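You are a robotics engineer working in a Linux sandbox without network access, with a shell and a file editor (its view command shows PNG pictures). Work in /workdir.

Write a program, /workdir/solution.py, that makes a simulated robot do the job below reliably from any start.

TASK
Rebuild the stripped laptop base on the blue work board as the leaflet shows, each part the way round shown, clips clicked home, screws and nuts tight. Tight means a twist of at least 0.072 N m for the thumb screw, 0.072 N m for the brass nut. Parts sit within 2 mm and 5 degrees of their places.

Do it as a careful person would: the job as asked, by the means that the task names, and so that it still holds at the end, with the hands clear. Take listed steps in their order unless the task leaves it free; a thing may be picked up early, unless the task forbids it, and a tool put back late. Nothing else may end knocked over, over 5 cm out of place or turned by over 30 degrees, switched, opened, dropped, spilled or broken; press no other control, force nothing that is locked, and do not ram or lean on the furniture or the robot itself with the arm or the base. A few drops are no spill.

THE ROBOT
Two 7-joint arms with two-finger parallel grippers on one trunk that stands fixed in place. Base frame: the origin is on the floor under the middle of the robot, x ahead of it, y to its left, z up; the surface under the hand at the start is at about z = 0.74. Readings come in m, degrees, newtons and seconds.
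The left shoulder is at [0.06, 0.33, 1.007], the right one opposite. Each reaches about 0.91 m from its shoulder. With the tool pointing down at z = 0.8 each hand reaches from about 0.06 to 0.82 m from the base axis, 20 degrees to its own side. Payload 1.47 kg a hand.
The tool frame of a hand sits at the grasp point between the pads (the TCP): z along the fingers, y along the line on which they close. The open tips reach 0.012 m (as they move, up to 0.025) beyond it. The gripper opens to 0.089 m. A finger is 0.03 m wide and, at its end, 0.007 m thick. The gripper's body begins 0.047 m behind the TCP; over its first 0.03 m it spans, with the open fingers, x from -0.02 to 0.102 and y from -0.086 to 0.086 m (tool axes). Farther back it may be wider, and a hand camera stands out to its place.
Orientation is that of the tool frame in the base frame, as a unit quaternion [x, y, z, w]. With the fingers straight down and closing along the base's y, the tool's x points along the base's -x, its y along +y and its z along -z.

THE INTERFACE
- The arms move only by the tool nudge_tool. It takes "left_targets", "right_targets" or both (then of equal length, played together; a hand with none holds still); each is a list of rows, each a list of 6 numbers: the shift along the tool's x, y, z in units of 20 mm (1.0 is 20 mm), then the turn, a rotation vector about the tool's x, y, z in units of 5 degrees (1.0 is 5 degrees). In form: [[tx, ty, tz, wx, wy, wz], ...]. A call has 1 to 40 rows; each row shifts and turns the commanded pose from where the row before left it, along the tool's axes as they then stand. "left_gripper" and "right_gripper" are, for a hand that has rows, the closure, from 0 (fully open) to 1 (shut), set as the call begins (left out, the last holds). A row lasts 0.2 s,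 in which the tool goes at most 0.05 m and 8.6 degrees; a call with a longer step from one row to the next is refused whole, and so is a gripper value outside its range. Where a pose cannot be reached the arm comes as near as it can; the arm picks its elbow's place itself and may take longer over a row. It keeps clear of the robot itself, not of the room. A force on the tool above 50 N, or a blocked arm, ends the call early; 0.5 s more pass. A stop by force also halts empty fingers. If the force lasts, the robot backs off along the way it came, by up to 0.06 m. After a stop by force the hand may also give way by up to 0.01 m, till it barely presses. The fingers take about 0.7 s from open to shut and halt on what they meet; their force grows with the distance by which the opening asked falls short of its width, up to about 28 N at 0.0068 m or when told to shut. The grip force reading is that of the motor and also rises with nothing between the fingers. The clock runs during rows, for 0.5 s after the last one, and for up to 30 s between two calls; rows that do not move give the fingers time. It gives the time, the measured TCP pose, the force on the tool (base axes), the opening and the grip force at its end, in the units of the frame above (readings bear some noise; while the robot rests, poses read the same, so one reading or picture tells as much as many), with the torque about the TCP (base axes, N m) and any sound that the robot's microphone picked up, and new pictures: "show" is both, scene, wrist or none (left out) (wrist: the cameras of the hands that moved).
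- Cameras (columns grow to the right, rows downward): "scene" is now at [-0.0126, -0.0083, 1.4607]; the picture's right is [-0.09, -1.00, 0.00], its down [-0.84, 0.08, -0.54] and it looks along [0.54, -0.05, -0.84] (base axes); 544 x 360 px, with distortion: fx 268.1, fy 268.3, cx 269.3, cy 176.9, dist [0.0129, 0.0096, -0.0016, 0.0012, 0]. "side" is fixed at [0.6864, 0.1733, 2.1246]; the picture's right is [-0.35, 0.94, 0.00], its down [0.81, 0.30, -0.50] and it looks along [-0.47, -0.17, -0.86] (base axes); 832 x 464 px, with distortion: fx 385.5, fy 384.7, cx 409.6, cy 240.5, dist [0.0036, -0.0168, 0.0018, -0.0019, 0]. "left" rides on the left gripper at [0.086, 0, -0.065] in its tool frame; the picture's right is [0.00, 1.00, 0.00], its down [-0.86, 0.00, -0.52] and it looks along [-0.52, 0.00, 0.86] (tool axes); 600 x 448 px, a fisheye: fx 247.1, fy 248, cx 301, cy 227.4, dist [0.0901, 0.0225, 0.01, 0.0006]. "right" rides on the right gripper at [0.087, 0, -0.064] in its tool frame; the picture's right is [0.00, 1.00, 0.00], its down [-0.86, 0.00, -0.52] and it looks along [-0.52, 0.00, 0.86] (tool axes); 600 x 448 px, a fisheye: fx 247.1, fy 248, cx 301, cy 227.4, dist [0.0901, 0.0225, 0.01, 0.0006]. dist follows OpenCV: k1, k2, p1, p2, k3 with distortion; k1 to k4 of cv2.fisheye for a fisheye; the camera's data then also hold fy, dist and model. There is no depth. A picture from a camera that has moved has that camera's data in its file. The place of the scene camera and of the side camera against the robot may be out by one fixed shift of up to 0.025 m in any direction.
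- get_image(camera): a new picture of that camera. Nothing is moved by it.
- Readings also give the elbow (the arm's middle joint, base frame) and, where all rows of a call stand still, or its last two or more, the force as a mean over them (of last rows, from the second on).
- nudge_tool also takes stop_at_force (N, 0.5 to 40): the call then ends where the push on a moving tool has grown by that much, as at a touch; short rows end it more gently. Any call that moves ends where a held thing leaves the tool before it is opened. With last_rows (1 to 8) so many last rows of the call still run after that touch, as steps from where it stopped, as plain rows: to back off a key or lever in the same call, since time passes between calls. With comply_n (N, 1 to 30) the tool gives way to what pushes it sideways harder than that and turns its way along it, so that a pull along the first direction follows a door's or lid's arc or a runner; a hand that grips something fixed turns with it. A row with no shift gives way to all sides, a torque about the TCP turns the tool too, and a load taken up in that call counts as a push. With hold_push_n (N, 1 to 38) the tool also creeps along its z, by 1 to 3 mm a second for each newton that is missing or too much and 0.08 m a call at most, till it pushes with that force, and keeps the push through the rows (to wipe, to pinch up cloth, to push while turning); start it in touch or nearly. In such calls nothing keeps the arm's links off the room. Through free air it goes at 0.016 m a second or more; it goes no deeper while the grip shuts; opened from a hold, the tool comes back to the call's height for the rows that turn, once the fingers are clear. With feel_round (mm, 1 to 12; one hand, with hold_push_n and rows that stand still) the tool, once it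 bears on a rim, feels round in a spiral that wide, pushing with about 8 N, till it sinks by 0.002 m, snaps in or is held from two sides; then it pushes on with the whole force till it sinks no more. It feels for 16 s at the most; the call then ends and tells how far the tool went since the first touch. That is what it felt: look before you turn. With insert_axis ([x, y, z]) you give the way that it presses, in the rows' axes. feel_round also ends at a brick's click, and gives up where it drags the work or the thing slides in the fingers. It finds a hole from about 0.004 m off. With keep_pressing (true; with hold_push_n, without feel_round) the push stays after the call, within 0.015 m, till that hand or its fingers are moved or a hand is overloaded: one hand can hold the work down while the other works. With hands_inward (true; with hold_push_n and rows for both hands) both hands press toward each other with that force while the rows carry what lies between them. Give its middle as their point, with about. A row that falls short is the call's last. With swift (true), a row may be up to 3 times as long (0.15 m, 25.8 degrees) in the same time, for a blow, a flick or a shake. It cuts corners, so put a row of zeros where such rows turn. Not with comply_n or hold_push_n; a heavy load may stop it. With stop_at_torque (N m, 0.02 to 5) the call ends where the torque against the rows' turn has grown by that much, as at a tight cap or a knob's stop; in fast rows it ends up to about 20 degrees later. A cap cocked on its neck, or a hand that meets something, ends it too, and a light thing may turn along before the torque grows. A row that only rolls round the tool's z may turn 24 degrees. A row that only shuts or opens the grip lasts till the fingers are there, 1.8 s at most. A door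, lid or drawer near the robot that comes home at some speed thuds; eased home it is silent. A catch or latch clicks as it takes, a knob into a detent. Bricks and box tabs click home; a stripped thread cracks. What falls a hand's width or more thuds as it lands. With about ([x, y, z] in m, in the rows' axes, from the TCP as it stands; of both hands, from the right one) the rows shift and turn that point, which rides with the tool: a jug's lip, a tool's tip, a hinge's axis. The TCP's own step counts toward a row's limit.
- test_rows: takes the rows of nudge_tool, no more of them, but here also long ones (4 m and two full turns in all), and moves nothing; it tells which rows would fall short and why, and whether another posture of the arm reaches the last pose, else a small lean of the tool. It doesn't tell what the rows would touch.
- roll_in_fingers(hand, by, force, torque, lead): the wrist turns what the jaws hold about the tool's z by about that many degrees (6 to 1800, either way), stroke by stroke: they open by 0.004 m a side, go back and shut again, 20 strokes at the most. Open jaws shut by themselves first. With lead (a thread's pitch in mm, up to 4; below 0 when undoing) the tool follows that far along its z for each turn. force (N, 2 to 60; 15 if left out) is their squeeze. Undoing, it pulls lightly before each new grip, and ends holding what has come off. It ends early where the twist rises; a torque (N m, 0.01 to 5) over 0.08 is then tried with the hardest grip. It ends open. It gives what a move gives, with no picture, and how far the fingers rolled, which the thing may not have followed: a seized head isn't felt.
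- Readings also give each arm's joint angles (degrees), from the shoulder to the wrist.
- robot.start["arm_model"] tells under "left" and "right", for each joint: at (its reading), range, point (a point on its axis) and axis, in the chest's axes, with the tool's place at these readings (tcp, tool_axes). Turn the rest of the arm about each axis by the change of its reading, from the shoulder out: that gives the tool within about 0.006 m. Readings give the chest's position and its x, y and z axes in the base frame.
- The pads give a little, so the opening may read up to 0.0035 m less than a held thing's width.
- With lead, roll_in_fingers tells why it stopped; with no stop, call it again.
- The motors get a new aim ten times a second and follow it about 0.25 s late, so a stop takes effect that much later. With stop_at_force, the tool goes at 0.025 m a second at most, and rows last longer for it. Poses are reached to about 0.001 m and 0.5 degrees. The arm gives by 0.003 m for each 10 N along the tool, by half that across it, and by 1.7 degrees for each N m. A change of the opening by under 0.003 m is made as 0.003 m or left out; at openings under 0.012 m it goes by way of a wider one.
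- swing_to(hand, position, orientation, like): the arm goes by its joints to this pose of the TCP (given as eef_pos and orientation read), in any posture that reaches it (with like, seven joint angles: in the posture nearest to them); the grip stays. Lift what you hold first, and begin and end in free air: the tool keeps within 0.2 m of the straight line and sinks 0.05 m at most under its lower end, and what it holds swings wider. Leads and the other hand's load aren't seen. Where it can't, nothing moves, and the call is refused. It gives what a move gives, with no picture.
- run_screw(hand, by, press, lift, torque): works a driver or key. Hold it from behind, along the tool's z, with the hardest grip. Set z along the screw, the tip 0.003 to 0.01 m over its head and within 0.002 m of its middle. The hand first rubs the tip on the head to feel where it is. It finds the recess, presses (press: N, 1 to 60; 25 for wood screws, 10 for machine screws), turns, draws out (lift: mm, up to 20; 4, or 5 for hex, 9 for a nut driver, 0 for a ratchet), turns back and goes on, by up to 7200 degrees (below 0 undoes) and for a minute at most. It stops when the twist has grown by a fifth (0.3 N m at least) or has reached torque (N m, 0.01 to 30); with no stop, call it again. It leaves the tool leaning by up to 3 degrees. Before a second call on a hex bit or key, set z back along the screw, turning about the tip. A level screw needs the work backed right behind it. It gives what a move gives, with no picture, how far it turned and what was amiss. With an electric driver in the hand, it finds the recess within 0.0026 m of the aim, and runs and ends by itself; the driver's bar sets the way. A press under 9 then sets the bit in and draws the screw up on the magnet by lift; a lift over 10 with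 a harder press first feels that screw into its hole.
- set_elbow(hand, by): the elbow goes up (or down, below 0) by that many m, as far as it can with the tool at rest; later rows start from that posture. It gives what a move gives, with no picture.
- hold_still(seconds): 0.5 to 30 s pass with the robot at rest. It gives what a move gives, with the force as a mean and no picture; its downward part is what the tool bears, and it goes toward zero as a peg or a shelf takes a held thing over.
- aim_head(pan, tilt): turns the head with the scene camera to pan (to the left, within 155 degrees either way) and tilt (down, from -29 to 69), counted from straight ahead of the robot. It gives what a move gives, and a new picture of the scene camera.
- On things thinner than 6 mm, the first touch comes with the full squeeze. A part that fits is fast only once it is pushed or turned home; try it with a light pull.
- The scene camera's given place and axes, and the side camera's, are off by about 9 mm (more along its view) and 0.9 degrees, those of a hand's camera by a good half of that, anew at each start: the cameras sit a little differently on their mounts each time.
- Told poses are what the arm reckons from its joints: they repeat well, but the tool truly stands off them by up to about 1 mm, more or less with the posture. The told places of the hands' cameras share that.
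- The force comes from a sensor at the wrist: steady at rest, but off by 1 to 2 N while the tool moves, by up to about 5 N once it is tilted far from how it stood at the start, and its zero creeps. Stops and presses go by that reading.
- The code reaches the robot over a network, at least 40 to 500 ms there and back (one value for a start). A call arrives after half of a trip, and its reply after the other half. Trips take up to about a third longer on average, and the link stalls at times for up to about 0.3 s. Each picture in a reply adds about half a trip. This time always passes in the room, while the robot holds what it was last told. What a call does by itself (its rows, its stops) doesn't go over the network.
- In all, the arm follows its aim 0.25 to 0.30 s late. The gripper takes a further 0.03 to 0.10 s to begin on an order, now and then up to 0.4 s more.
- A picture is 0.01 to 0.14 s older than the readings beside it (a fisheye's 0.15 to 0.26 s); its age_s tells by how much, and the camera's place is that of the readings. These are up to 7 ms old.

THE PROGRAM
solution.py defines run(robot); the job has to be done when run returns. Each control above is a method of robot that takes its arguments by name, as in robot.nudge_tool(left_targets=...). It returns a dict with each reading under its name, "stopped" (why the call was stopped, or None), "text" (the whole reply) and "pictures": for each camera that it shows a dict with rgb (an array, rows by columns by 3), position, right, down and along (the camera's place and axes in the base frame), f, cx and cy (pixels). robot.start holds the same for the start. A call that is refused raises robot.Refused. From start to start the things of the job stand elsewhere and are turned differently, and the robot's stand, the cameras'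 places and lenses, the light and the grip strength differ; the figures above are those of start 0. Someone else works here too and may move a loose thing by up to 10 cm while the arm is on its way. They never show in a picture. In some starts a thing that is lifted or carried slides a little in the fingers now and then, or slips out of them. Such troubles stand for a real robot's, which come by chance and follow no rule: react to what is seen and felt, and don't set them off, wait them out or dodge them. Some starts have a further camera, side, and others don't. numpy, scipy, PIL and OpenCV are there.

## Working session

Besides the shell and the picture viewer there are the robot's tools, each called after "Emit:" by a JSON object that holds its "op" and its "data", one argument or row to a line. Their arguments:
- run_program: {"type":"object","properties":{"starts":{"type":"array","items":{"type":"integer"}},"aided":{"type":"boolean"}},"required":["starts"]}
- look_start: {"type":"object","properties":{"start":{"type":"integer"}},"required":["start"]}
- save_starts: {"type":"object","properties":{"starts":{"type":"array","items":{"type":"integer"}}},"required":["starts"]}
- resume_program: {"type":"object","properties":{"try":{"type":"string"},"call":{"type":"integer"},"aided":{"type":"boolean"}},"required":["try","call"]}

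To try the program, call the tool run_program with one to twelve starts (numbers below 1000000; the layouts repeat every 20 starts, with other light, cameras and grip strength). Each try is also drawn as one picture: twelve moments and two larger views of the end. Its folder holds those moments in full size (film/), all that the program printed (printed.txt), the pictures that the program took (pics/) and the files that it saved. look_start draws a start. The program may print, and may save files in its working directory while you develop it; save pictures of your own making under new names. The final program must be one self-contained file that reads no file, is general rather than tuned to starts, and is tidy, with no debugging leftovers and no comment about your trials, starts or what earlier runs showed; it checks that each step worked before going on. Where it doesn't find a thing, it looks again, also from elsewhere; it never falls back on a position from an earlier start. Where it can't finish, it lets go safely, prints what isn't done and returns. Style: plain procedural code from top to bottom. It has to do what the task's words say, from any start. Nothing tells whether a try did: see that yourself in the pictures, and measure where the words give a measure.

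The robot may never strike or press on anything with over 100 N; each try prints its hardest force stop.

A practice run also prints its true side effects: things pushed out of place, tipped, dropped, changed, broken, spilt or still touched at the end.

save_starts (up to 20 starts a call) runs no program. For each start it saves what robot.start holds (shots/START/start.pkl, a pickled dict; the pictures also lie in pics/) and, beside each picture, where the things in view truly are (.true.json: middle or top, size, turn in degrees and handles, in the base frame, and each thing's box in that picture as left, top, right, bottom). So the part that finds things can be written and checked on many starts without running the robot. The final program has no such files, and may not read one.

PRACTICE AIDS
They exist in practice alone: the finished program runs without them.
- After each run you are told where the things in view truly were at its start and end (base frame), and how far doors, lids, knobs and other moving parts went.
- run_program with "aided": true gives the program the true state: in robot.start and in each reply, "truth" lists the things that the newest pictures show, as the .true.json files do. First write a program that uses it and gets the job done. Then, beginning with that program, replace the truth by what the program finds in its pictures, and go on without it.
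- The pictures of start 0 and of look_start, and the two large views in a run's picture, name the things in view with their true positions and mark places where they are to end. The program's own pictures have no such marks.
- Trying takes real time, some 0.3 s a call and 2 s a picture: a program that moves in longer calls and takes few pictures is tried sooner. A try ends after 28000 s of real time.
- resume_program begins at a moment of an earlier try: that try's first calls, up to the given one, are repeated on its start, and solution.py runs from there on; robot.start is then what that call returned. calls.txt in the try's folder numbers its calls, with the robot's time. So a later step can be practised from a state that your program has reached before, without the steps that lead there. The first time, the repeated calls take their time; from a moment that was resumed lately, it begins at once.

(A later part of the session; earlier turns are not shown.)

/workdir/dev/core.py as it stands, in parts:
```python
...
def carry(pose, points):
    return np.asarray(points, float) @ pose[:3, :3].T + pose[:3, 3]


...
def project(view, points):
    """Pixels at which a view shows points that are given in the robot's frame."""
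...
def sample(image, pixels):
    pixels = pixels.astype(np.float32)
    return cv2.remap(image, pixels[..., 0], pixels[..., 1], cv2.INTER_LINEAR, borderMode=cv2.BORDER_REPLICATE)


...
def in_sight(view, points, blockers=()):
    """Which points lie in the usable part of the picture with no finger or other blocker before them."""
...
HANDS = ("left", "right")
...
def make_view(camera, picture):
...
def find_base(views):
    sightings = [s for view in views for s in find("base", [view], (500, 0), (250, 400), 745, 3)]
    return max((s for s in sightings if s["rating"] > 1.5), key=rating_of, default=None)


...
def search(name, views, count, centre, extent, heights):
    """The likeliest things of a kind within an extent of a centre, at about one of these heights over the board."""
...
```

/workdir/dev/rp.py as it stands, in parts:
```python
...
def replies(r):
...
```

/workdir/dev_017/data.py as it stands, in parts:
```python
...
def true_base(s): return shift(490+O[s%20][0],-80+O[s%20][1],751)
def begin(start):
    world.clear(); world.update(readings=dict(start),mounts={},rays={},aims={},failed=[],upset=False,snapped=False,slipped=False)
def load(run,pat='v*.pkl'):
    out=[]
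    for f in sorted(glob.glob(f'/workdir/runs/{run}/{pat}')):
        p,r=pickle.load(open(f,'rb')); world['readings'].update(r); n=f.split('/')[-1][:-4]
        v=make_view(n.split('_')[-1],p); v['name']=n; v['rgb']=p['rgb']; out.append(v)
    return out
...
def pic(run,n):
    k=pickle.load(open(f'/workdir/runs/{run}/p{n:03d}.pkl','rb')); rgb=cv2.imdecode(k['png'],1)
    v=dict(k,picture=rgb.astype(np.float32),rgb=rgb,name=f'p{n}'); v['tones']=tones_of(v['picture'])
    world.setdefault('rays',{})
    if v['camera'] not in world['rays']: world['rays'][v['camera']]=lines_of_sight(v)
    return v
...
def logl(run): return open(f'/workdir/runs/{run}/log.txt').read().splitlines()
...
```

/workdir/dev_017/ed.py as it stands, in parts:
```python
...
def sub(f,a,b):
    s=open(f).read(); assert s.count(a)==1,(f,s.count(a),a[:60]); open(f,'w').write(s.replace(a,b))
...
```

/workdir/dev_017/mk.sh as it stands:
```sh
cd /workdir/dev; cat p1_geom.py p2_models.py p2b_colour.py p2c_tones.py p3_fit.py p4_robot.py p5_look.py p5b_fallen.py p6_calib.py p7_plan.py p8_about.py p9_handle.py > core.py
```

View /tmp/a.png

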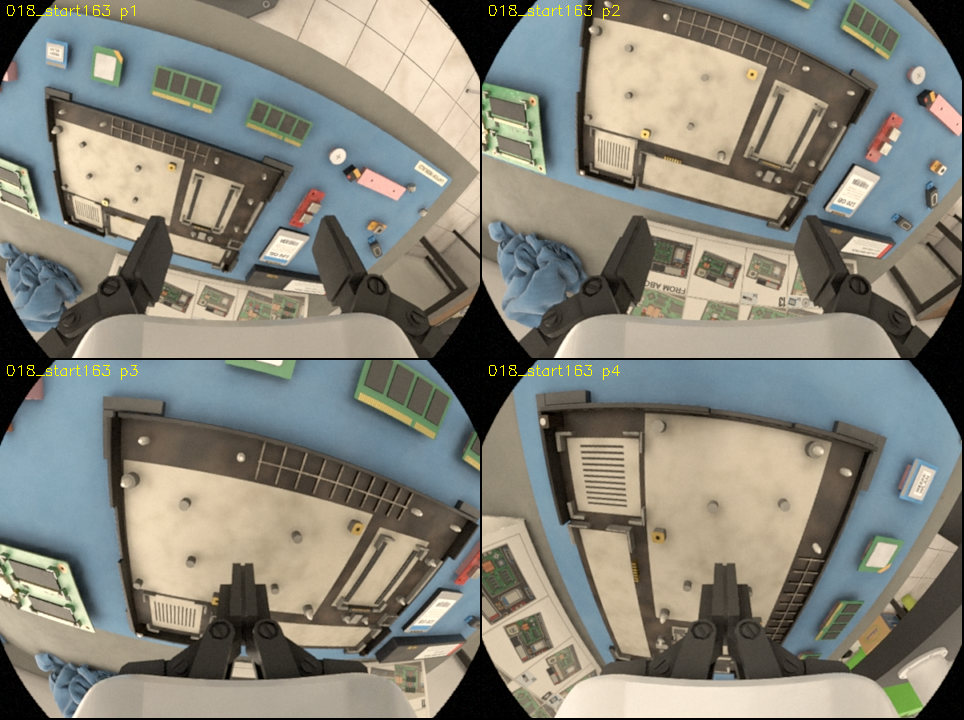

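```bash
cd /workdir/dev; cat p2b_colour.py p2c_tones.py; grep -n "def make_view" -A22 p*.py | cut -c1-200; grep -n "^def look(" -A8 p*.py | cut -c1-200
```

```text
# ---------------------------------------------------------------- colours

# Usual brightness, blueness and greenness of each material, then the spread of each.
COLOURS = {
    "any": (0.00, 0.10, 0.00, 0.90, 0.70, 0.30),
    "hole": (-0.80, 0.10, 0.00, 0.55, 0.70, 0.18),
    "shell": (-0.85, 0.05, -0.01, 0.38, 0.07, 0.03),
    "panel": (0.39, 0.05, 0.02, 0.14, 0.04, 0.02),
    "plastic": (-0.22, 0.09, 0.01, 0.38, 0.05, 0.03),
    "casing": (0.39, 0.11, 0.03, 0.12, 0.05, 0.02),
    "black": (-0.75, 0.20, 0.00, 0.33, 0.13, 0.03),
    "charcoal": (-0.62, 0.16, 0.00, 0.28, 0.05, 0.025),
    "bed": (-0.50, 0.16, 0.02, 0.25, 0.06, 0.06),
    "cream": (0.35, 0.00, 0.05, 0.25, 0.13, 0.04),
    "blue": (0.03, 0.96, 0.06, 0.23, 0.14, 0.04),
    "trim": (0.20, 0.12, 0.01, 0.30, 0.05, 0.02),
    "steel": (0.20, 0.10, 0.02, 0.42, 0.15, 0.06),
    "knurl": (0.08, 0.17, 0.01, 0.36, 0.10, 0.02),
    "thread": (-0.45, 0.15, 0.02, 0.30, 0.20, 0.04),
    "white": (0.56, 0.17, 0.00, 0.15, 0.04, 0.02),
    "gold": (0.23, -0.38, 0.15, 0.25, 0.18, 0.05),
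    "orange": (0.07, -0.72, 0.15, 0.21, 0.17, 0.05),
    "amber": (-0.50, -0.62, 0.12, 0.60, 0.20, 0.05),
    "jet": (-1.15, 0.18, 0.00, 0.55, 0.15, 0.04),
    "red": (-0.17, -0.59, -0.35, 0.19, 0.21, 0.08),
    "green": (-0.13, 0.28, 0.30, 0.27, 0.09, 0.09),
    "ring": (0.09, -0.16, 0.02, 0.38, 0.27, 0.03),
    "copper": (0.05, -0.59, -0.03, 0.29, 0.16, 0.03),
    "fins": (-0.77, -0.33, -0.09, 0.37, 0.36, 0.06),
    "brass": (0.00, -0.45, 0.18, 0.40, 0.18, 0.07),
    "pink": (0.35, -0.06, -0.16, 0.20, 0.05, 0.02),
    "board": (-0.10, 0.73, 0.02, 0.20, 0.06, 0.02),
    "table": (-0.16, 0.11, 0.01, 0.17, 0.06, 0.02),
    "dull brass": (-0.45, -0.20, 0.14, 0.35, 0.30, 0.06),
    "shadow": (-1.15, 0.14, 0.01, 0.35, 0.06, 0.025),
    "dark blue": (-0.65, 0.95, 0.05, 0.35, 0.16, 0.04),
    "dull trim": (-0.50, 0.10, 0.02, 0.28, 0.05, 0.02),
}
COLOUR_NAMES = list(COLOURS)
COLOUR_TABLE = np.array(list(COLOURS.values()), np.float32)


def tones_of(picture):
    """Brightness, blueness and greenness of each pixel, in light that is evened out by the blue board's colour."""
    small = cv2.resize(picture, None, fx=0.125, fy=0.125, interpolation=cv2.INTER_AREA) + 4
    logs = np.log(small)
    blueness = logs[..., 2] - logs[..., 0]
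    board = (blueness > 0.45) & (blueness < 1.2) & (small[..., 1] > 40) & (small[..., 1] > small[..., 0] * 1.2)
    gains = np.ones(3)
    if board.sum() > 20:
        middle = np.median(logs[board], 0)
        board &= np.abs(logs - middle).max(2) < 0.5
        weight = cv2.GaussianBlur(board.astype(np.float32), (0, 0), 7)
        shading = cv2.GaussianBlur((logs - middle).mean(2) * board, (0, 0), 7) / (weight + 0.05)
        gains = np.exp(-cv2.resize(shading, picture.shape[1::-1]))[..., None] * (np.array([75, 115, 165]) / np.exp(middle))
    red, green, blue = np.log(picture * gains + 10).astype(np.float32).transpose(2, 0, 1)
    return np.dstack([(red + green + blue) / 3 - 4.8, blue - red, green - (red + blue) / 2])


def likeness(tones, colours):
    table = COLOUR_TABLE[colours]
    return 0.1 + 0.9 * np.exp(-0.25 * np.sum(((tones - table[..., :3]) / table[..., 3:]) ** 2, -1))


def density(tones, middle, spread):
    """A bell with long tails: how usual these tones are for a colour."""
    return (1 + np.sum(((tones - middle) / spread) ** 2, -1) / 5) ** -4 / np.prod(spread, -1)


p5_look.py:37:def make_view(camera, picture):
p5_look.py-38-    view = {key: picture[key] for key in ("f", "fy", "cx", "cy", "dist", "model")}
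p5_look.py-39-    view.update(camera=camera, pose=shift(*1000 * np.array(picture["position"])), blockers=[], picture=picture["rgb"].astype(np.float32))
p5_look.py-40-    view["pose"][:3, :3] = np.array([picture["right"], picture["down"], picture["along"]]).T
p5_look.py-41-    view["tones"] = tones_of(view["picture"])
p5_look.py-42-    if camera in HANDS:
p5_look.py-43-        view["tool"] = tool_pose(camera)
p5_look.py-44-        view["pose"] = view["tool"] @ world["mounts"].setdefault(camera, inverse(view["tool"]) @ view["pose"])
p5_look.py-45-        view["blockers"] = [(fingers(gap_of(camera), 0.6), view["tool"])]
p5_look.py-46-    if camera not in world["rays"]:
p5_look.py-47-        world["rays"][camera] = lines_of_sight(view)
p5_look.py-48-    return view
p5_look.py-49-
p5_look.py-50-
p5_look.py-51-def look(camera):
p5_look.py-52-    return make_view(camera, ask("get_image", camera=camera)["pictures"][camera])
p5_look.py-53-
p5_look.py-54-
p5_look.py-55-def level_of_board():
p5_look.py-56-    return world["board"]["pose"][2, 3] - 3
p5_look.py-57-
p5_look.py-58-
p5_look.py-59-def heights_under(points, things):
p5_look.py:51:def look(camera):
p5_look.py-52-    return make_view(camera, ask("get_image", camera=camera)["pictures"][camera])
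p5_look.py-53-
p5_look.py-54-
p5_look.py-55-def level_of_board():
p5_look.py-56-    return world["board"]["pose"][2, 3] - 3
p5_look.py-57-
p5_look.py-58-
p5_look.py-59-def heights_under(points, things):
```

```bash
cd /workdir/dev; cat > t.py <<'E'
from data import *
rows=[]
for run in sorted(glob.glob('/workdir/runs/01[78]_start*')):
    run=run.split('/')[-1]; s=int(run[-3:])
    for n in (2,7):
        if not glob.glob(f'/workdir/runs/{run}/p{n:03d}.pkl'): continue
        v=pic(run,n); B=true_base(s)
        def col(pts):
            p=carry(B,pts); ok=in_sight(v,p); px=project(v,p[ok])[None]
            return np.median(sample(v['picture'],px)[0],0), np.median(sample(v['tones'],px)[0],0)
        b,bt=col([(x,y,-3) for x in (-120,-125,-130) for y in range(-140,140,10)])
        p,pt=col([(x,y,0) for x in range(-60,20,7) for y in range(-120,20,10)])
        small=cv2.resize(v['picture'],None,fx=.125,fy=.125,interpolation=cv2.INTER_AREA)+4; logs=np.log(small); bl=logs[...,2]-logs[...,0]
        m=(bl>0.45)&(bl<1.2)&(small[...,1]>40)&(small[...,1]>small[...,0]*1.2)
        rows.append((round(float(np.log((b[2]+4)/(b[0]+4))),2),run[-3:],v['camera'][0],b.round(),round(float((b[1]+4)/(b[0]+4)),2),'panel',p.round(),'tones',bt,pt,int(m.sum())))
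rows.sort(key=lambda r:r[0])
for r in rows[:8]+rows[20:23]+rows[-5:]: print(*r)
E
python t.py
```

```text
0.38 163 l [ 96. 124. 142.] 1.29 panel [218. 192. 152.] tones [0.06 0.36 0.06] [ 0.47 -0.34  0.05] 5
0.39 163 l [ 95. 124. 142.] 1.29 panel [218. 193. 152.] tones [0.06 0.36 0.06] [ 0.48 -0.34  0.05] 6
0.48 148 r [ 71.  97. 117.] 1.35 panel [184. 170. 141.] tones [-0.01  0.73  0.03] [0.44 0.04 0.02] 738
0.49 149 r [ 93. 126. 154.] 1.35 panel [223. 204. 173.] tones [-0.03  0.73  0.02] [0.39 0.05 0.02] 633
0.5 148 l [ 76. 106. 128.] 1.37 panel [199. 184. 154.] tones [0.01 0.74 0.03] [0.44 0.04 0.02] 750
0.5 156 r [ 85. 113. 142.] 1.32 panel [203. 183. 161.] tones [-0.    0.73  0.02] [0.41 0.06 0.01] 740
0.51 149 l [ 96. 133. 164.] 1.36 panel [219. 205. 176.] tones [0.04 0.73 0.03] [0.4  0.05 0.02] 886
0.53 140 l [105. 139. 180.] 1.31 panel [237. 216. 197.] tones [0.06 0.73 0.03] [0.44 0.06 0.02] 914
0.6 142 l [ 65.  91. 122.] 1.38 panel [193. 187. 174.] tones [-0.14  0.75  0.02] [0.46 0.05 0.01] 840
0.6 145 l [ 81. 120. 151.] 1.46 panel [209. 206. 184.] tones [0.06 0.76 0.03] [0.47 0.08 0.01] 908
0.6 171 l [ 75. 109. 140.] 1.42 panel [183. 180. 161.] tones [0.05 0.75 0.03] [0.47 0.05 0.02] 1012
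0.72 155 r [ 79. 123. 167.] 1.52 panel [195. 201. 192.] tones [0.05 0.75 0.03] [0.46 0.06 0.01] 1122
0.72 162 l [ 75. 116. 158.] 1.52 panel [199. 199. 192.] tones [0.06 0.75 0.03] [0.49 0.05 0.  ] 1021
0.74 166 r [ 69. 104. 149.] 1.49 panel [167. 165. 165.] tones [0.05 0.76 0.03] [0.45 0.05 0.01] 991
0.74 176 l [ 74. 112. 159.] 1.48 panel [189. 188. 187.] tones [0.03 0.75 0.03] [0.44 0.06 0.01] 981
0.75 162 r [ 77. 121. 167.] 1.54 panel [191. 197. 192.] tones [0.03 0.75 0.03] [0.46 0.06 0.  ] 1159
```

```bash
cd /workdir/dev; cat > t.py <<'E'
from data import *
def old(small,logs):
    bl=logs[...,2]-logs[...,0]
    m=(bl>0.45)&(bl<1.2)&(small[...,1]>40)&(small[...,1]>small[...,0]*1.2)
    return (np.median(logs[m],0) if m.sum()>20 else np.full(3,np.nan)),m.sum()
def new(small,logs):
    bl=logs[...,2]-logs[...,0]
    m=(bl>0.2)&(bl<1.2)&(small[...,1]>40)&(small[...,1]>small[...,0]*1.12)
    if m.sum()<=20: return np.full(3,np.nan),m.sum()
    m&=bl>np.percentile(bl[m],70)-0.2
    return np.median(logs[m],0),m.sum()
for run in sorted(glob.glob('/workdir/runs/01[78]_start*')):
    fs=sorted(glob.glob(run+'/p[0-9]*.pkl'))[::2]; R={'left':[],'right':[]}
    for f in fs:
        k=pickle.load(open(f,'rb')); im=cv2.imdecode(k['png'],1).astype(np.float32)
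        small=cv2.resize(im,None,fx=.125,fy=.125,interpolation=cv2.INTER_AREA)+4; logs=np.log(small)
        (a,n),(b,n2)=old(small,logs),new(small,logs)
        R[k['camera']].append((a[2]-a[0],b[2]-b[0],b[1]-b[0],b[1],n2,a[1]))
    s=run[-3:]
    for c,r in R.items():
        if r:
            r=np.array(r); q=lambda i:np.nanpercentile(r[:,i],[0,50,100])
            s+=f' |{c[0]} old{q(0)} new{q(1)} g/r{q(2)[:2]} n>={r[:,4].min():.0f} dG{np.nanmax(np.abs(r[:,3]-r[:,5])):.2f}'
    print(s)
E
python t.py 2>/dev/null
```

```text
140 |l old[0.53 0.55 0.57] new[0.52 0.55 0.56] g/r[0.26 0.28] n>=481 dG0.02 |r old[0.61 0.64 0.66] new[0.61 0.64 0.66] g/r[0.33 0.35] n>=592 dG0.00
142 |l old[0.59 0.63 0.65] new[0.59 0.63 0.65] g/r[0.33 0.35] n>=438 dG0.01 |r old[0.61 0.64 0.68] new[0.6  0.64 0.68] g/r[0.34 0.36] n>=553 dG0.00
144 |l old[0.56 0.58 0.59] new[0.55 0.58 0.59] g/r[0.33 0.35] n>=466 dG0.01 |r old[0.57 0.58 0.6 ] new[0.57 0.58 0.6 ] g/r[0.35 0.36] n>=565 dG0.01
145 |l old[0.56 0.59 0.62] new[0.56 0.59 0.62] g/r[0.34 0.36] n>=543 dG0.01 |r old[0.58 0.6  0.63] new[0.57 0.6  0.63] g/r[0.34 0.35] n>=563 dG0.00
147 |l old[0.63 0.67 0.69] new[0.63 0.68 0.69] g/r[0.37 0.4 ] n>=471 dG0.00 |r old[0.56 0.59 0.6 ] new[0.56 0.59 0.61] g/r[0.34 0.34] n>=650 dG0.01
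148 |l old[0.47 0.48 0.5 ] new[0.44 0.47 0.49] g/r[0.28 0.29] n>=510 dG0.05 |r old[0.47 0.49 0.51] new[0.44 0.48 0.5 ] g/r[0.29 0.31] n>=336 dG0.03
149 |l old[0.49 0.51 0.52] new[0.48 0.51 0.52] g/r[0.29 0.31] n>=512 dG0.03 |r old[0.47 0.48 0.5 ] new[0.45 0.47 0.5 ] g/r[0.27 0.28] n>=395 dG0.03
152 |l old[0.63 0.66 0.67] new[0.63 0.66 0.67] g/r[0.34 0.36] n>=223 dG0.00 |r old[0.66 0.69 0.71] new[0.67 0.69 0.71] g/r[0.36 0.39] n>=151 dG0.01
154 |l old[0.57 0.59 0.61] new[0.57 0.59 0.61] g/r[0.32 0.35] n>=325 dG0.01 |r old[0.58 0.61 0.63] new[0.58 0.61 0.63] g/r[0.33 0.35] n>=550 dG0.01
155 |l old[0.65 0.68 0.71] new[0.65 0.68 0.71] g/r[0.36 0.38] n>=346 dG0.01 |r old[0.69 0.72 0.75] new[0.7  0.72 0.75] g/r[0.41 0.42] n>=509 dG0.01
156 |l old[0.58 0.6  0.62] new[0.57 0.6  0.62] g/r[0.32 0.33] n>=566 dG0.01 |r old[0.48 0.5  0.52] new[0.44 0.49 0.52] g/r[0.24 0.27] n>=165 dG0.03
158 |l old[0.56 0.58 0.6 ] new[0.55 0.58 0.6 ] g/r[0.3  0.31] n>=453 dG0.01 |r old[0.57 0.58 0.6 ] new[0.57 0.58 0.6 ] g/r[0.3  0.31] n>=662 dG0.01
161 |l old[0.63 0.66 0.68] new[0.63 0.66 0.68] g/r[0.35 0.37] n>=486 dG0.00 |r old[0.56 0.58 0.61] new[0.56 0.58 0.61] g/r[0.31 0.32] n>=492 dG0.01
162 |l old[0.67 0.7  0.71] new[0.67 0.7  0.72] g/r[0.38 0.4 ] n>=531 dG0.01 |r old[0.7  0.75 0.77] new[0.7  0.75 0.78] g/r[0.39 0.43] n>=597 dG0.02
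163 |l old[nan nan nan] new[0.37 0.37 0.37] g/r[0.24 0.25] n>=641 dGnan
166 |l old[0.61 0.64 0.65] new[0.61 0.64 0.65] g/r[0.32 0.34] n>=436 dG0.01 |r old[0.7  0.73 0.77] new[0.7  0.74 0.77] g/r[0.37 0.38] n>=516 dG0.01
168 |l old[0.49 0.5  0.53] new[0.47 0.5  0.52] g/r[0.25 0.27] n>=480 dG0.03 |r old[0.57 0.61 0.64] new[0.57 0.61 0.64] g/r[0.33 0.36] n>=302 dG0.00
170 |l old[0.65 0.68 0.69] new[0.65 0.68 0.69] g/r[0.35 0.37] n>=468 dG0.01 |r old[0.63 0.65 0.68] new[0.63 0.65 0.68] g/r[0.35 0.36] n>=633 dG0.00
171 |l old[0.59 0.61 0.62] new[0.59 0.61 0.62] g/r[0.35 0.36] n>=444 dG0.01 |r old[0.53 0.55 0.56] new[0.53 0.55 0.56] g/r[0.31 0.33] n>=566 dG0.01
173 |l old[0.69 0.7  0.72] new[0.69 0.7  0.72] g/r[0.4  0.41] n>=426 dG0.01 |r old[0.6  0.61 0.64] new[0.59 0.61 0.64] g/r[0.34 0.36] n>=588 dG0.00
174 |l old[0.6  0.64 0.66] new[0.6  0.64 0.66] g/r[0.35 0.38] n>=450 dG0.00 |r old[0.59 0.62 0.64] new[0.58 0.62 0.64] g/r[0.34 0.35] n>=555 dG0.00
176 |l old[0.71 0.74 0.76] new[0.71 0.74 0.76] g/r[0.38 0.39] n>=480 dG0.01 |r old[0.66 0.68 0.71] new[0.66 0.68 0.71] g/r[0.34 0.36] n>=526 dG0.01
177 |l old[0.61 0.63 0.64] new[0.61 0.63 0.64] g/r[0.33 0.35] n>=467 dG0.00 |r old[0.61 0.64 0.65] new[0.61 0.64 0.65] g/r[0.36 0.37] n>=548 dG0.00
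179 |l old[0.53 0.55 0.57] new[0.51 0.54 0.56] g/r[0.31 0.32] n>=540 dG0.02 |r old[0.53 0.56 0.58] new[0.53 0.56 0.58] g/r[0.32 0.33] n>=680 dG0.01
```

```bash
cd /workdir/dev; python - <<'E'
from ed import *
sub('p2b_colour.py','''    board = (blueness > 0.45) & (blueness < 1.2) & (small[..., 1] > 40) & (small[..., 1] > small[..., 0] * 1.2)
    gains = np.ones(3)
    if board.sum() > 20:
''','''    board = (blueness > 0.18) & (blueness < 1.3) & (small[..., 1] > 40) & (small[..., 1] > small[..., 0] * 1.1)
    gains = np.ones(3)
    if board.sum() > 20:
        board &= blueness > np.percentile(blueness[board], 80) - 0.25
''') if 'def tones_of' in open('p2b_colour.py').read() else sub('p2c_tones.py','''    board = (blueness > 0.45) & (blueness < 1.2) & (small[..., 1] > 40) & (small[..., 1] > small[..., 0] * 1.2)
    gains = np.ones(3)
    if board.sum() > 20:
''','''    board = (blueness > 0.18) & (blueness < 1.3) & (small[..., 1] > 40) & (small[..., 1] > small[..., 0] * 1.1)
    gains = np.ones(3)
    if board.sum() > 20:
        board &= blueness > np.percentile(blueness[board], 80) - 0.25
''')
E
sh mk.sh; cat > t.py <<'E'
from data import *
def est(im):
    small=cv2.resize(im,None,fx=.125,fy=.125,interpolation=cv2.INTER_AREA); small=small+4; logs=np.log(small); bl=logs[...,2]-logs[...,0]
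    m=(bl>0.18)&(bl<1.3)&(small[...,1]>40)&(small[...,1]>small[...,0]*1.1)
    if m.sum()<=20: return np.full(3,np.nan)
    m&=bl>np.percentile(bl[m],80)-0.25
    return np.median(logs[m],0)
for run in ('018_start162','018_start176','018_start168','017_start148','017_start152','018_start179'):
    fs=sorted(glob.glob(f'/workdir/runs/{run}/p[0-9]*.pkl'))[::2]; R=[]
    for f in fs:
        k=pickle.load(open(f,'rb')); im=cv2.imdecode(k['png'],1).astype(np.float32)
        a=est(im); r=[]
        for g in ([1.1,1,.88],[.9,1,1.12],[.6,.6,.6],[1,.9,1],[1,1.1,1]):
            b=est(im*np.float32(g)); r.append(np.abs(b-a-np.log(g)).max())
        R.append(r)
    print(run,np.nanmax(R,0),np.isnan(R).sum(0))
E
python t.py; cat > t2.py <<'E'
from data import *
def blocks(run):
    txt=open(f'/workdir/runs/{run}/replies.txt').read()
    return {int(m[1]):(m[2],m[3],m[4]) for m in re.finditer(r'#(\d+) (\w+) (.*?)\n(.*?)(?=\n#\d+ |\Z)',txt,re.S)}
def val(t,k): 
    m=re.search(k+r': (\[.*?\]|[-\d.]+)',t); return np.array(json.loads(m[1]))
for run in sorted(glob.glob(f'/workdir/runs/{sys.argv[1]}_start*')):
    run=run.split('/')[-1]
    L=logl(run); B=blocks(run); seq=None; turned=0
    for l in L:
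        w=l.split()
        if len(w)<4: continue
        if w[3]=='stroke': turned+=310-float(w[4])
        if w[3]=='STEP': turned=0
        if w[3]=='sweep':
            if seq: print(seq)
            off=float(w[4]); seq=f'{run[-3:]} o{off:.0f} {w[5]}-{w[6]} t{turned:.0f}:'
        if w[3] in('back','edge'):
            c,a,t=B[int(w[0])]; h='left' if 'left_targets' in a else 'right'
            R=Rotation.from_quat(val(t,h+'_orientation')).as_matrix(); f=val(t,h+'_force'); m=val(t,h+'_moment')
            tw=m[2]+np.cross(off/1000*R[:,0],f)[2]
            if w[3]=='back': base=tw
            else:
                g=val(t,h+'_finger_gap')*1000
                seq+=' '+(f'S{float(w[4]):.0f}' if 'torque grew' in t else f'{100*(tw-base):.0f}')+('!' if g<10.6 else '')
    if seq: print(seq)
E
cp t2.py edges.py; python edges.py 018
```

```text
018_start162 [0.01 0.27 0.06 0.01 0.01] [0 0 0 0 0]
018_start176 [0.01 0.33 0.08 0.01 0.01] [0 0 0 0 0]
018_start168 [0.03 0.01 0.04 0.02 0.  ] [0 0 0 0 0]
017_start148 [0.05 0.01 0.06 0.02 0.01] [0 0 0 0 0]
017_start152 [0.01 0.76 0.12 0.01 0.01] [0 0 0 0 0]
018_start179 [0.03 0.01 0.05 0.01 0.01] [0 0 0 0 0]
161 o9 169-256 t780: 1 1 4 3 4 1 -1 0 1 2 3 5 S52 S57 4 6 4 S38 S38 2! S35 S2
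162 o9 178-268 t780: 0 -1 2 0 2 -2 -2 -1 1 -1 2 4 S61 3 2 -1 S12 S74 S46 S46 4 S18 S19 0 3 S88 10 S64 7 4 S2 S31 S4
166 o9 166-253 t597: 0 2 2 3 2 -2 0 -1 3 1 2 -2 3 1 5 S33 3 3 -1 -1 S10 -1 5 3 S44 S77 S81 S23 S51 S18 S23 S50 S24 S57 6 2! S16
168 o9 169-259 t683: 2 -0 2 4 2 1 1 -0 0 2 -1 0 -0 2 -0! S44 S48 S18 1 -3 0! S15 4 S16 2 3 S18 S50 S52 7 5 5 7 S28 S28 4 2 5
170 o9 178-265 t780: 3 3 -1 1 -1 -1 1 1 -0 -1 2 -1 S54! 1 1 S21 S23 4 S31 S28 5 S28
171 o9 169-256 t780: -2 2 -0 -2 -1 -0 2 -0 -0 -2! -0 -3 -0 3 2 0 1 -1 2 3 S28 S31 S4 S61 5 3 6 S39 S9 3 S10 S14
173 o9 181-268 t385: -1 -1 -0 -1 3 -0 2 -1 0 -1 -1 -0 1 0 0 1 -1 5 -0! 4 1! 5 6 S27 S28 6 2 2 -3 2 1 S5 5 3 3 S8 4 7
174 o9 175-262 t780: 0 -1 -1 -1 1 2 -2 -1 -1 -1 -2 0 -1 -2 1 S19 S26 S2 S5 S8
176 o9 184-274 t780: 2 1 2 8 6 3 3 2 1 3 1 7 9 S3 S10 S7 S5 S8
177 o9 178-265 t780: -1 1 6 -1 1 -3 -1 2 0 -1 -1 5 5 S30 -0 3 S35 0 3 0 2 2 3 S50 S48 S21 S19 S49 1 5 5 6 6 5 2 4
179 o-9 67-157 t607: 5 9 -1 3 7 -1 4 -0 3 3 -0 5 2 S89 3 3! 5 9 S15 S8 0! S28 S32
```

Emit:
{"op": "save_starts", "data": {
  "starts": [200,201,202,203,204,205,206,207,208,209,210,211,212,213,214,215,216,217,218,219]
}}

```text
shots/200: start.pkl, pics/000_scene.true.json, pics/000_right.true.json, pics/000_left.true.json, pics/000_side.true.json
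shots/201: start.pkl, pics/000_scene.true.json, pics/000_right.true.json, pics/000_left.true.json, pics/000_side.true.json
shots/202: start.pkl, pics/000_scene.true.json, pics/000_right.true.json, pics/000_left.true.json, pics/000_side.true.json
shots/203: start.pkl, pics/000_scene.true.json, pics/000_right.true.json, pics/000_left.true.json, pics/000_side.true.json
shots/204: start.pkl, pics/000_scene.true.json, pics/000_right.true.json, pics/000_left.true.json, pics/000_side.true.json
shots/205: start.pkl, pics/000_scene.true.json, pics/000_right.true.json, pics/000_left.true.json, pics/000_side.true.json
shots/206: start.pkl, pics/000_scene.true.json, pics/000_right.true.json, pics/000_left.true.json, pics/000_side.true.json
shots/207: start.pkl, pics/000_scene.true.json, pics/000_right.true.json, pics/000_left.true.json, pics/000_side.true.json
shots/208: start.pkl, pics/000_scene.true.json, pics/000_right.true.json, pics/000_left.true.json, pics/000_side.true.json
shots/209: start.pkl, pics/000_scene.true.json, pics/000_right.true.json, pics/000_left.true.json, pics/000_side.true.json
shots/210: start.pkl, pics/000_scene.true.json, pics/000_right.true.json, pics/000_left.true.json, pics/000_side.true.json
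shots/211: start.pkl, pics/000_scene.true.json, pics/000_right.true.json, pics/000_left.true.json, pics/000_side.true.json
shots/212: start.pkl, pics/000_scene.true.json, pics/000_right.true.json, pics/000_left.true.json, pics/000_side.true.json
shots/213: start.pkl, pics/000_scene.true.json, pics/000_right.true.json, pics/000_left.true.json, pics/000_side.true.json
shots/214: start.pkl, pics/000_scene.true.json, pics/000_right.true.json, pics/000_left.true.json, pics/000_side.true.json
shots/215: start.pkl, pics/000_scene.true.json, pics/000_right.true.json, pics/000_left.true.json, pics/000_side.true.json
shots/216: start.pkl, pics/000_scene.true.json, pics/000_right.true.json, pics/000_left.true.json, pics/000_side.true.json
shots/217: start.pkl, pics/000_scene.true.json, pics/000_right.true.json, pics/000_left.true.json, pics/000_side.true.json
shots/218: start.pkl, pics/000_scene.true.json, pics/000_right.true.json, pics/000_left.true.json, pics/000_side.true.json
shots/219: start.pkl, pics/000_scene.true.json, pics/000_right.true.json, pics/000_left.true.json, pics/000_side.true.json
```

```bash
cd /workdir/dev; cat > t.py <<'E'
from data import *
for run in sorted(glob.glob('/workdir/runs/018_start*'))+['/workdir/runs/017_start148','/workdir/runs/017_start152']:
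    fs=sorted(glob.glob(run+'/p[0-9]*.pkl'))[::2]; R=[]
    for f in fs:
        k=pickle.load(open(f,'rb')); im=cv2.imdecode(k['png'],1).astype(np.float32)
        small=cv2.resize(im,None,fx=.125,fy=.125,interpolation=cv2.INTER_AREA)+4; logs=np.log(small); bl=logs[...,2]-logs[...,0]
        m=(bl>0.25)&(bl<1.2)&(small[...,1]>40)&(small[...,1]>small[...,0]*1.15); m&=bl>np.percentile(bl[m],70)-0.2
        b=np.median(logs[m],0); g=np.median(logs[-4:,25:50],(0,1)); d=b-g
        R.append((d[2]-d[0],d[1]-d[0],np.exp(g[1]),np.exp(b[1])))
    print(run[-3:],*np.percentile(R,[0,50,100],axis=0).T)
E
python t.py
```

```text
161 [0.55 0.6  0.64] [0.31 0.33 0.36] [107.7  175.16 232.84] [ 82.52 113.86 149.08]
162 [0.54 0.61 0.65] [0.32 0.35 0.38] [114.18 190.05 222.73] [ 92.7  112.82 141.58]
163 [0.51 0.59 0.61] [0.27 0.33 0.34] [152.14 161.19 254.09] [124.52 127.06 138.94]
166 [0.56 0.62 0.65] [0.32 0.35 0.37] [123.55 182.99 247.96] [ 85.09 109.86 139.98]
168 [0.07 0.59 0.84] [0.01 0.33 0.39] [ 30.33  80.51 178.9 ] [102.52 132.5  168.01]
170 [0.54 0.61 0.63] [0.3  0.34 0.36] [123.17 204.26 251.46] [ 89.84 126.82 170.75]
171 [0.51 0.6  0.64] [0.24 0.33 0.37] [107.75 169.96 258.29] [ 90.48 112.73 133.33]
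173 [0.55 0.61 0.65] [0.31 0.34 0.36] [121.57 166.41 226.52] [ 84.09 110.87 133.48]
174 [0.16 0.57 0.77] [0.09 0.32 0.4 ] [ 65.92 123.99 177.42] [ 96.95 122.49 145.62]
176 [0.54 0.62 0.67] [0.31 0.35 0.37] [107.24 201.75 258.15] [ 92.94 116.55 151.61]
177 [0.11 0.59 0.82] [-0.09  0.33  0.43] [ 24.59 129.14 219.62] [ 91.74 119.16 147.75]
179 [0.12 0.59 0.75] [0.08 0.33 0.47] [ 35.7  127.98 191.9 ] [ 90.95 125.44 168.42]
148 [0.33 0.59 0.68] [0.19 0.33 0.36] [ 81.87 132.11 226.05] [ 90.61 110.23 139.66]
152 [0.54 0.6  0.64] [0.28 0.34 0.38] [107.44 168.35 225.26] [ 69.95 116.39 135.11]
```

Emit:
{"op": "save_starts", "data": {
  "starts": [220,221,222,223,224,225,226,227,228,229,230,231,232,233,234,235,236,237,238,239]
}}

```text
shots/220: start.pkl, pics/000_scene.true.json, pics/000_right.true.json, pics/000_left.true.json, pics/000_side.true.json
shots/221: start.pkl, pics/000_scene.true.json, pics/000_right.true.json, pics/000_left.true.json, pics/000_side.true.json
shots/222: start.pkl, pics/000_scene.true.json, pics/000_right.true.json, pics/000_left.true.json, pics/000_side.true.json
shots/223: start.pkl, pics/000_scene.true.json, pics/000_right.true.json, pics/000_left.true.json, pics/000_side.true.json
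shots/224: start.pkl, pics/000_scene.true.json, pics/000_right.true.json, pics/000_left.true.json, pics/000_side.true.json
shots/225: start.pkl, pics/000_scene.true.json, pics/000_right.true.json, pics/000_left.true.json, pics/000_side.true.json
shots/226: start.pkl, pics/000_scene.true.json, pics/000_right.true.json, pics/000_left.true.json, pics/000_side.true.json
shots/227: start.pkl, pics/000_scene.true.json, pics/000_right.true.json, pics/000_left.true.json, pics/000_side.true.json
shots/228: start.pkl, pics/000_scene.true.json, pics/000_right.true.json, pics/000_left.true.json, pics/000_side.true.json
shots/229: start.pkl, pics/000_scene.true.json, pics/000_right.true.json, pics/000_left.true.json, pics/000_side.true.json
shots/230: start.pkl, pics/000_scene.true.json, pics/000_right.true.json, pics/000_left.true.json, pics/000_side.true.json
shots/231: start.pkl, pics/000_scene.true.json, pics/000_right.true.json, pics/000_left.true.json, pics/000_side.true.json
shots/232: start.pkl, pics/000_scene.true.json, pics/000_right.true.json, pics/000_left.true.json, pics/000_side.true.json
shots/233: start.pkl, pics/000_scene.true.json, pics/000_right.true.json, pics/000_left.true.json, pics/000_side.true.json
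shots/234: start.pkl, pics/000_scene.true.json, pics/000_right.true.json, pics/000_left.true.json, pics/000_side.true.json
shots/235: start.pkl, pics/000_scene.true.json, pics/000_right.true.json, pics/000_left.true.json, pics/000_side.true.json
shots/236: start.pkl, pics/000_scene.true.json, pics/000_right.true.json, pics/000_left.true.json, pics/000_side.true.json
shots/237: start.pkl, pics/000_scene.true.json, pics/000_right.true.json, pics/000_left.true.json, pics/000_side.true.json
shots/238: start.pkl, pics/000_scene.true.json, pics/000_right.true.json, pics/000_left.true.json, pics/000_side.true.json
shots/239: start.pkl, pics/000_scene.true.json, pics/000_right.true.json, pics/000_left.true.json, pics/000_side.true.json
```

Emit:
{"op": "save_starts", "data": {
  "starts": [240,241,242,243,244,245,246,247,248,249,250,251,252,253,254,255,256,257,258,259]
}}

```text
shots/240: start.pkl, pics/000_scene.true.json, pics/000_right.true.json, pics/000_left.true.json, pics/000_side.true.json
shots/241: start.pkl, pics/000_scene.true.json, pics/000_right.true.json, pics/000_left.true.json, pics/000_side.true.json
shots/242: start.pkl, pics/000_scene.true.json, pics/000_right.true.json, pics/000_left.true.json, pics/000_side.true.json
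shots/243: start.pkl, pics/000_scene.true.json, pics/000_right.true.json, pics/000_left.true.json, pics/000_side.true.json
shots/244: start.pkl, pics/000_scene.true.json, pics/000_right.true.json, pics/000_left.true.json, pics/000_side.true.json
shots/245: start.pkl, pics/000_scene.true.json, pics/000_right.true.json, pics/000_left.true.json, pics/000_side.true.json
shots/246: start.pkl, pics/000_scene.true.json, pics/000_right.true.json, pics/000_left.true.json, pics/000_side.true.json
shots/247: start.pkl, pics/000_scene.true.json, pics/000_right.true.json, pics/000_left.true.json, pics/000_side.true.json
shots/248: start.pkl, pics/000_scene.true.json, pics/000_right.true.json, pics/000_left.true.json, pics/000_side.true.json
shots/249: start.pkl, pics/000_scene.true.json, pics/000_right.true.json, pics/000_left.true.json, pics/000_side.true.json
shots/250: start.pkl, pics/000_scene.true.json, pics/000_right.true.json, pics/000_left.true.json, pics/000_side.true.json
shots/251: start.pkl, pics/000_scene.true.json, pics/000_right.true.json, pics/000_left.true.json, pics/000_side.true.json
shots/252: start.pkl, pics/000_scene.true.json, pics/000_right.true.json, pics/000_left.true.json, pics/000_side.true.json
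shots/253: start.pkl, pics/000_scene.true.json, pics/000_right.true.json, pics/000_left.true.json, pics/000_side.true.json
shots/254: start.pkl, pics/000_scene.true.json, pics/000_right.true.json, pics/000_left.true.json, pics/000_side.true.json
shots/255: start.pkl, pics/000_scene.true.json, pics/000_right.true.json, pics/000_left.true.json, pics/000_side.true.json
shots/256: start.pkl, pics/000_scene.true.json, pics/000_right.true.json, pics/000_left.true.json, pics/000_side.true.json
shots/257: start.pkl, pics/000_scene.true.json, pics/000_right.true.json, pics/000_left.true.json, pics/000_side.true.json
shots/258: start.pkl, pics/000_scene.true.json, pics/000_right.true.json, pics/000_left.true.json, pics/000_side.true.json
shots/259: start.pkl, pics/000_scene.true.json, pics/000_right.true.json, pics/000_left.true.json, pics/000_side.true.json
```

Emit:
{"op": "save_starts", "data": {
  "starts": [260,261,262,263,264,265,266,267,268,269,270,271,272,273,274,275,276,277,278,279]
}}

```text
shots/260: start.pkl, pics/000_scene.true.json, pics/000_right.true.json, pics/000_left.true.json, pics/000_side.true.json
shots/261: start.pkl, pics/000_scene.true.json, pics/000_right.true.json, pics/000_left.true.json, pics/000_side.true.json
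shots/262: start.pkl, pics/000_scene.true.json, pics/000_right.true.json, pics/000_left.true.json, pics/000_side.true.json
shots/263: start.pkl, pics/000_scene.true.json, pics/000_right.true.json, pics/000_left.true.json, pics/000_side.true.json
shots/264: start.pkl, pics/000_scene.true.json, pics/000_right.true.json, pics/000_left.true.json, pics/000_side.true.json
shots/265: start.pkl, pics/000_scene.true.json, pics/000_right.true.json, pics/000_left.true.json, pics/000_side.true.json
shots/266: start.pkl, pics/000_scene.true.json, pics/000_right.true.json, pics/000_left.true.json, pics/000_side.true.json
shots/267: start.pkl, pics/000_scene.true.json, pics/000_right.true.json, pics/000_left.true.json, pics/000_side.true.json
shots/268: start.pkl, pics/000_scene.true.json, pics/000_right.true.json, pics/000_left.true.json, pics/000_side.true.json
shots/269: start.pkl, pics/000_scene.true.json, pics/000_right.true.json, pics/000_left.true.json, pics/000_side.true.json
shots/270: start.pkl, pics/000_scene.true.json, pics/000_right.true.json, pics/000_left.true.json, pics/000_side.true.json
shots/271: start.pkl, pics/000_scene.true.json, pics/000_right.true.json, pics/000_left.true.json, pics/000_side.true.json
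shots/272: start.pkl, pics/000_scene.true.json, pics/000_right.true.json, pics/000_left.true.json, pics/000_side.true.json
shots/273: start.pkl, pics/000_scene.true.json, pics/000_right.true.json, pics/000_left.true.json, pics/000_side.true.json
shots/274: start.pkl, pics/000_scene.true.json, pics/000_right.true.json, pics/000_left.true.json, pics/000_side.true.json
shots/275: start.pkl, pics/000_scene.true.json, pics/000_right.true.json, pics/000_left.true.json, pics/000_side.true.json
shots/276: start.pkl, pics/000_scene.true.json, pics/000_right.true.json, pics/000_left.true.json, pics/000_side.true.json
shots/277: start.pkl, pics/000_scene.true.json, pics/000_right.true.json, pics/000_left.true.json, pics/000_side.true.json
shots/278: start.pkl, pics/000_scene.true.json, pics/000_right.true.json, pics/000_left.true.json, pics/000_side.true.json
shots/279: start.pkl, pics/000_scene.true.json, pics/000_right.true.json, pics/000_left.true.json, pics/000_side.true.json
```

```bash
cd /workdir/dev; cat > t.py <<'E'
from data import *
def old(im):
    small=cv2.resize(im,None,fx=.125,fy=.125,interpolation=cv2.INTER_AREA); small=small+4; logs=np.log(small); bl=logs[...,2]-logs[...,0]
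    m=(bl>0.25)&(bl<1.2)&(small[...,1]>40)&(small[...,1]>small[...,0]*1.15); m&=bl>np.percentile(bl[m],70)-0.2
    return np.median(logs[m],0)
def est(im):
    small=cv2.resize(im,None,fx=.125,fy=.125,interpolation=cv2.INTER_AREA); small=small+4; logs=np.log(small); bl=(logs[...,2]-logs[...,0])*(small[...,1]>40)
    m=bl>max(np.percentile(bl,96.5)-0.3,0.12)
    if m.sum()<=20: return np.full(3,np.nan)
    return np.median(logs[m],0)
for run in ('018_start162','018_start176','018_start168','017_start148','017_start152','018_start179','018_start163','017_start156','018_start177'):
    fs=sorted(glob.glob(f'/workdir/runs/{run}/p[0-9]*.pkl')); R=[]
    for f in fs:
        k=pickle.load(open(f,'rb')); im=cv2.imdecode(k['png'],1).astype(np.float32)
        a=est(im); r=[np.abs(a-old(im)).max()]
        for g in ([1.1,1,.88],[.9,1,1.12],[.6,.6,.6],[1,.9,1],[1,1.1,1]):
            b=est(im*np.float32(g)); r.append(np.abs(b-a-np.log(g)).max())
        R.append(r)
    print(run,np.nanmax(R,0),np.isnan(R).sum(0),np.percentile(np.array(R)[:,0],[50,95]))
E
python t.py; ls /workdir/shots/200/pics; cat /workdir/shots/200/pics/000_left.json | head -c 900
```

```text
018_start162 [0.02 0.01 0.01 0.07 0.01 0.01] [0 0 0 0 0 0] [0.   0.01]
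018_start176 [0.02 0.01 0.01 0.08 0.01 0.01] [0 0 0 0 0 0] [0.   0.01]
018_start168 [0.02 0.03 0.01 0.05 0.01 0.  ] [0 0 0 0 0 0] [0.   0.01]
017_start148 [0.03 0.04 0.01 0.07 0.01 0.01] [0 0 0 0 0 0] [0.   0.01]
017_start152 [0.1  0.07 0.01 0.16 0.02 0.01] [0 0 0 0 0 0] [0.   0.01]
018_start179 [0.02 0.02 0.01 0.05 0.01 0.01] [0 0 0 0 0 0] [0.   0.01]
018_start163 [0.02 0.04 0.01 0.03 0.   0.  ] [0 0 0 0 0 0] [0.01 0.02]
017_start156 [0.02 0.03 0.01 0.08 0.01 0.01] [0 0 0 0 0 0] [0.   0.01]
018_start177 [0.02 0.01 0.01 0.06 0.01 0.01] [0 0 0 0 0 0] [0.   0.01]
000_left.json
000_left.png
000_left.true.json
000_right.json
000_right.png
000_right.true.json
000_scene.json
000_scene.png
000_scene.true.json
000_side.json
000_side.png
000_side.true.json
{"position": [0.2948, 0.0917, 1.1423], "right": [0.0001, 1.0, -0.001], "down": [0.8561, 0.0004, 0.5169], "along": [0.5169, -0.0009, -0.8561], "f": 247.1, "cx": 301.0, "cy": 227.4, "fy": 248.0, "dist": [0.0901, 0.0225, 0.01, 0.0006], "model": "fisheye", "age_s": 0.197}
```

```bash
cd /workdir/dev; python - <<'E'
from ed import *
f='p2b_colour.py' if 'def tones_of' in open('p2b_colour.py').read() else 'p2c_tones.py'
sub(f,'''    blueness = logs[..., 2] - logs[..., 0]
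    board = (blueness > 0.18) & (blueness < 1.3) & (small[..., 1] > 40) & (small[..., 1] > small[..., 0] * 1.1)
    gains = np.ones(3)
    if board.sum() > 20:
        board &= blueness > np.percentile(blueness[board], 80) - 0.25
''','''    blueness = (logs[..., 2] - logs[..., 0]) * (small[..., 1] > 40)
    board = blueness > max(np.percentile(blueness, 96.5) - 0.3, 0.12)
    gains = np.ones(3)
    if board.sum() > 20:
''')
E
sh mk.sh; cat > cams.py <<'E'
from data import *
def stats(im):
    small=cv2.resize(im,None,fx=.125,fy=.125,interpolation=cv2.INTER_AREA)+4; logs=np.log(small); bl=(logs[...,2]-logs[...,0])*(small[...,1]>40)
    m=bl>max(np.percentile(bl,96.5)-0.3,0.12); b=np.median(logs[m],0)
    M=cv2.erode(cv2.resize(m.astype(np.uint8),im.shape[1::-1],interpolation=cv2.INTER_NEAREST),np.ones((9,9)))>0
    g=im[...,1]; noise=1.48*np.median(np.abs(g-cv2.GaussianBlur(g,(0,0),1.5))[M])
    inner=g[60:380,130:470]; g1=np.hypot(*np.gradient(inner)); g2=np.hypot(*np.gradient(cv2.GaussianBlur(inner,(0,0),1.5)))
    k=g2>np.percentile(g2,98)
    return [b[2]-b[0],b[1]-(b[0]+b[2])/2,np.exp(b[1]),noise,np.percentile(g1,99)/np.percentile(g2,99),100*np.mean(im.max(2)>253)]
out={}
for s in list(range(int(sys.argv[1]),int(sys.argv[2]))):
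    st=pickle.load(open(f'/workdir/shots/{s}/start.pkl','rb')); begin(st)
    views=[make_view(h,st['pictures'][h]) for h in HANDS]
    b=find_base(views)
    out[s]=dict(stats=[stats(v['picture']) for v in views],rating=b and b['rating'],err=b and math.dist(b['pose'][:2,3],true_base(s)[:2,3]))
pickle.dump(out,open(f'cams_{sys.argv[1]}.pkl','wb'))
E
(python cams.py 200 240 & python cams.py 240 280; wait); cat > t.py <<'E'
from data import *
out={}
for f in glob.glob('cams_*.pkl'): out.update(pickle.load(open(f,'rb')))
rows=[(s,c,*v['stats'][i]) for s,v in out.items() for i,c in enumerate('lr')]
for j,n in enumerate(['blue','green','bright','noise','sharp','clip']):
    r=sorted(rows,key=lambda r:r[2+j]); f=lambda r:f'{r[0]}{r[1]}:{r[2+j]:.2f}'
    print(n,*map(f,r[:5]),'| med',f(r[len(r)//2]),'|',*map(f,r[-5:]))
print(sorted((round(v['rating'] or 0,1),s) for s,v in out.items())[:12]); print(sorted((round(v['err'] or 0),s) for s,v in out.items())[-6:])
E
python t.py
```

```text
blue 209l:0.36 228r:0.37 231r:0.44 276r:0.45 221r:0.45 | med 219l:0.56 | 247l:0.68 236l:0.68 240l:0.68 220r:0.78 256l:0.78
green 228r:-0.01 227r:0.01 251l:0.01 254r:0.01 260r:0.01 | med 221r:0.04 | 232r:0.07 236l:0.08 246l:0.08 269r:0.08 277r:0.08
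bright 205r:96.69 252r:97.88 272r:103.95 268r:105.76 273r:105.80 | med 205l:124.88 | 227l:152.41 275r:152.93 246r:155.50 244r:156.53 233r:165.11
noise 240l:0.93 263l:0.95 267l:0.96 229l:0.96 220l:0.96 | med 262l:1.52 | 228l:2.53 256r:2.56 215l:2.64 276r:2.65 274r:2.83
sharp 217r:1.54 250l:1.56 245r:1.58 266r:1.61 222l:1.62 | med 244r:1.95 | 249r:2.34 240l:2.35 213l:2.36 256l:2.39 228r:2.43
clip 240r:0.00 243r:0.00 245r:0.00 247r:0.00 249l:0.00 | med 258l:0.08 | 210r:2.41 246r:2.52 227l:3.25 230l:3.40 233r:4.32
[(3.5, 238), (3.6, 266), (3.7, 207), (3.7, 277), (3.8, 202), (3.8, 203), (3.8, 222), (3.8, 232), (3.8, 243), (3.8, 250), (3.9, 210), (4.0, 205)]
[(11, 277), (12, 217), (12, 222), (13, 212), (13, 255), (15, 243)]
```

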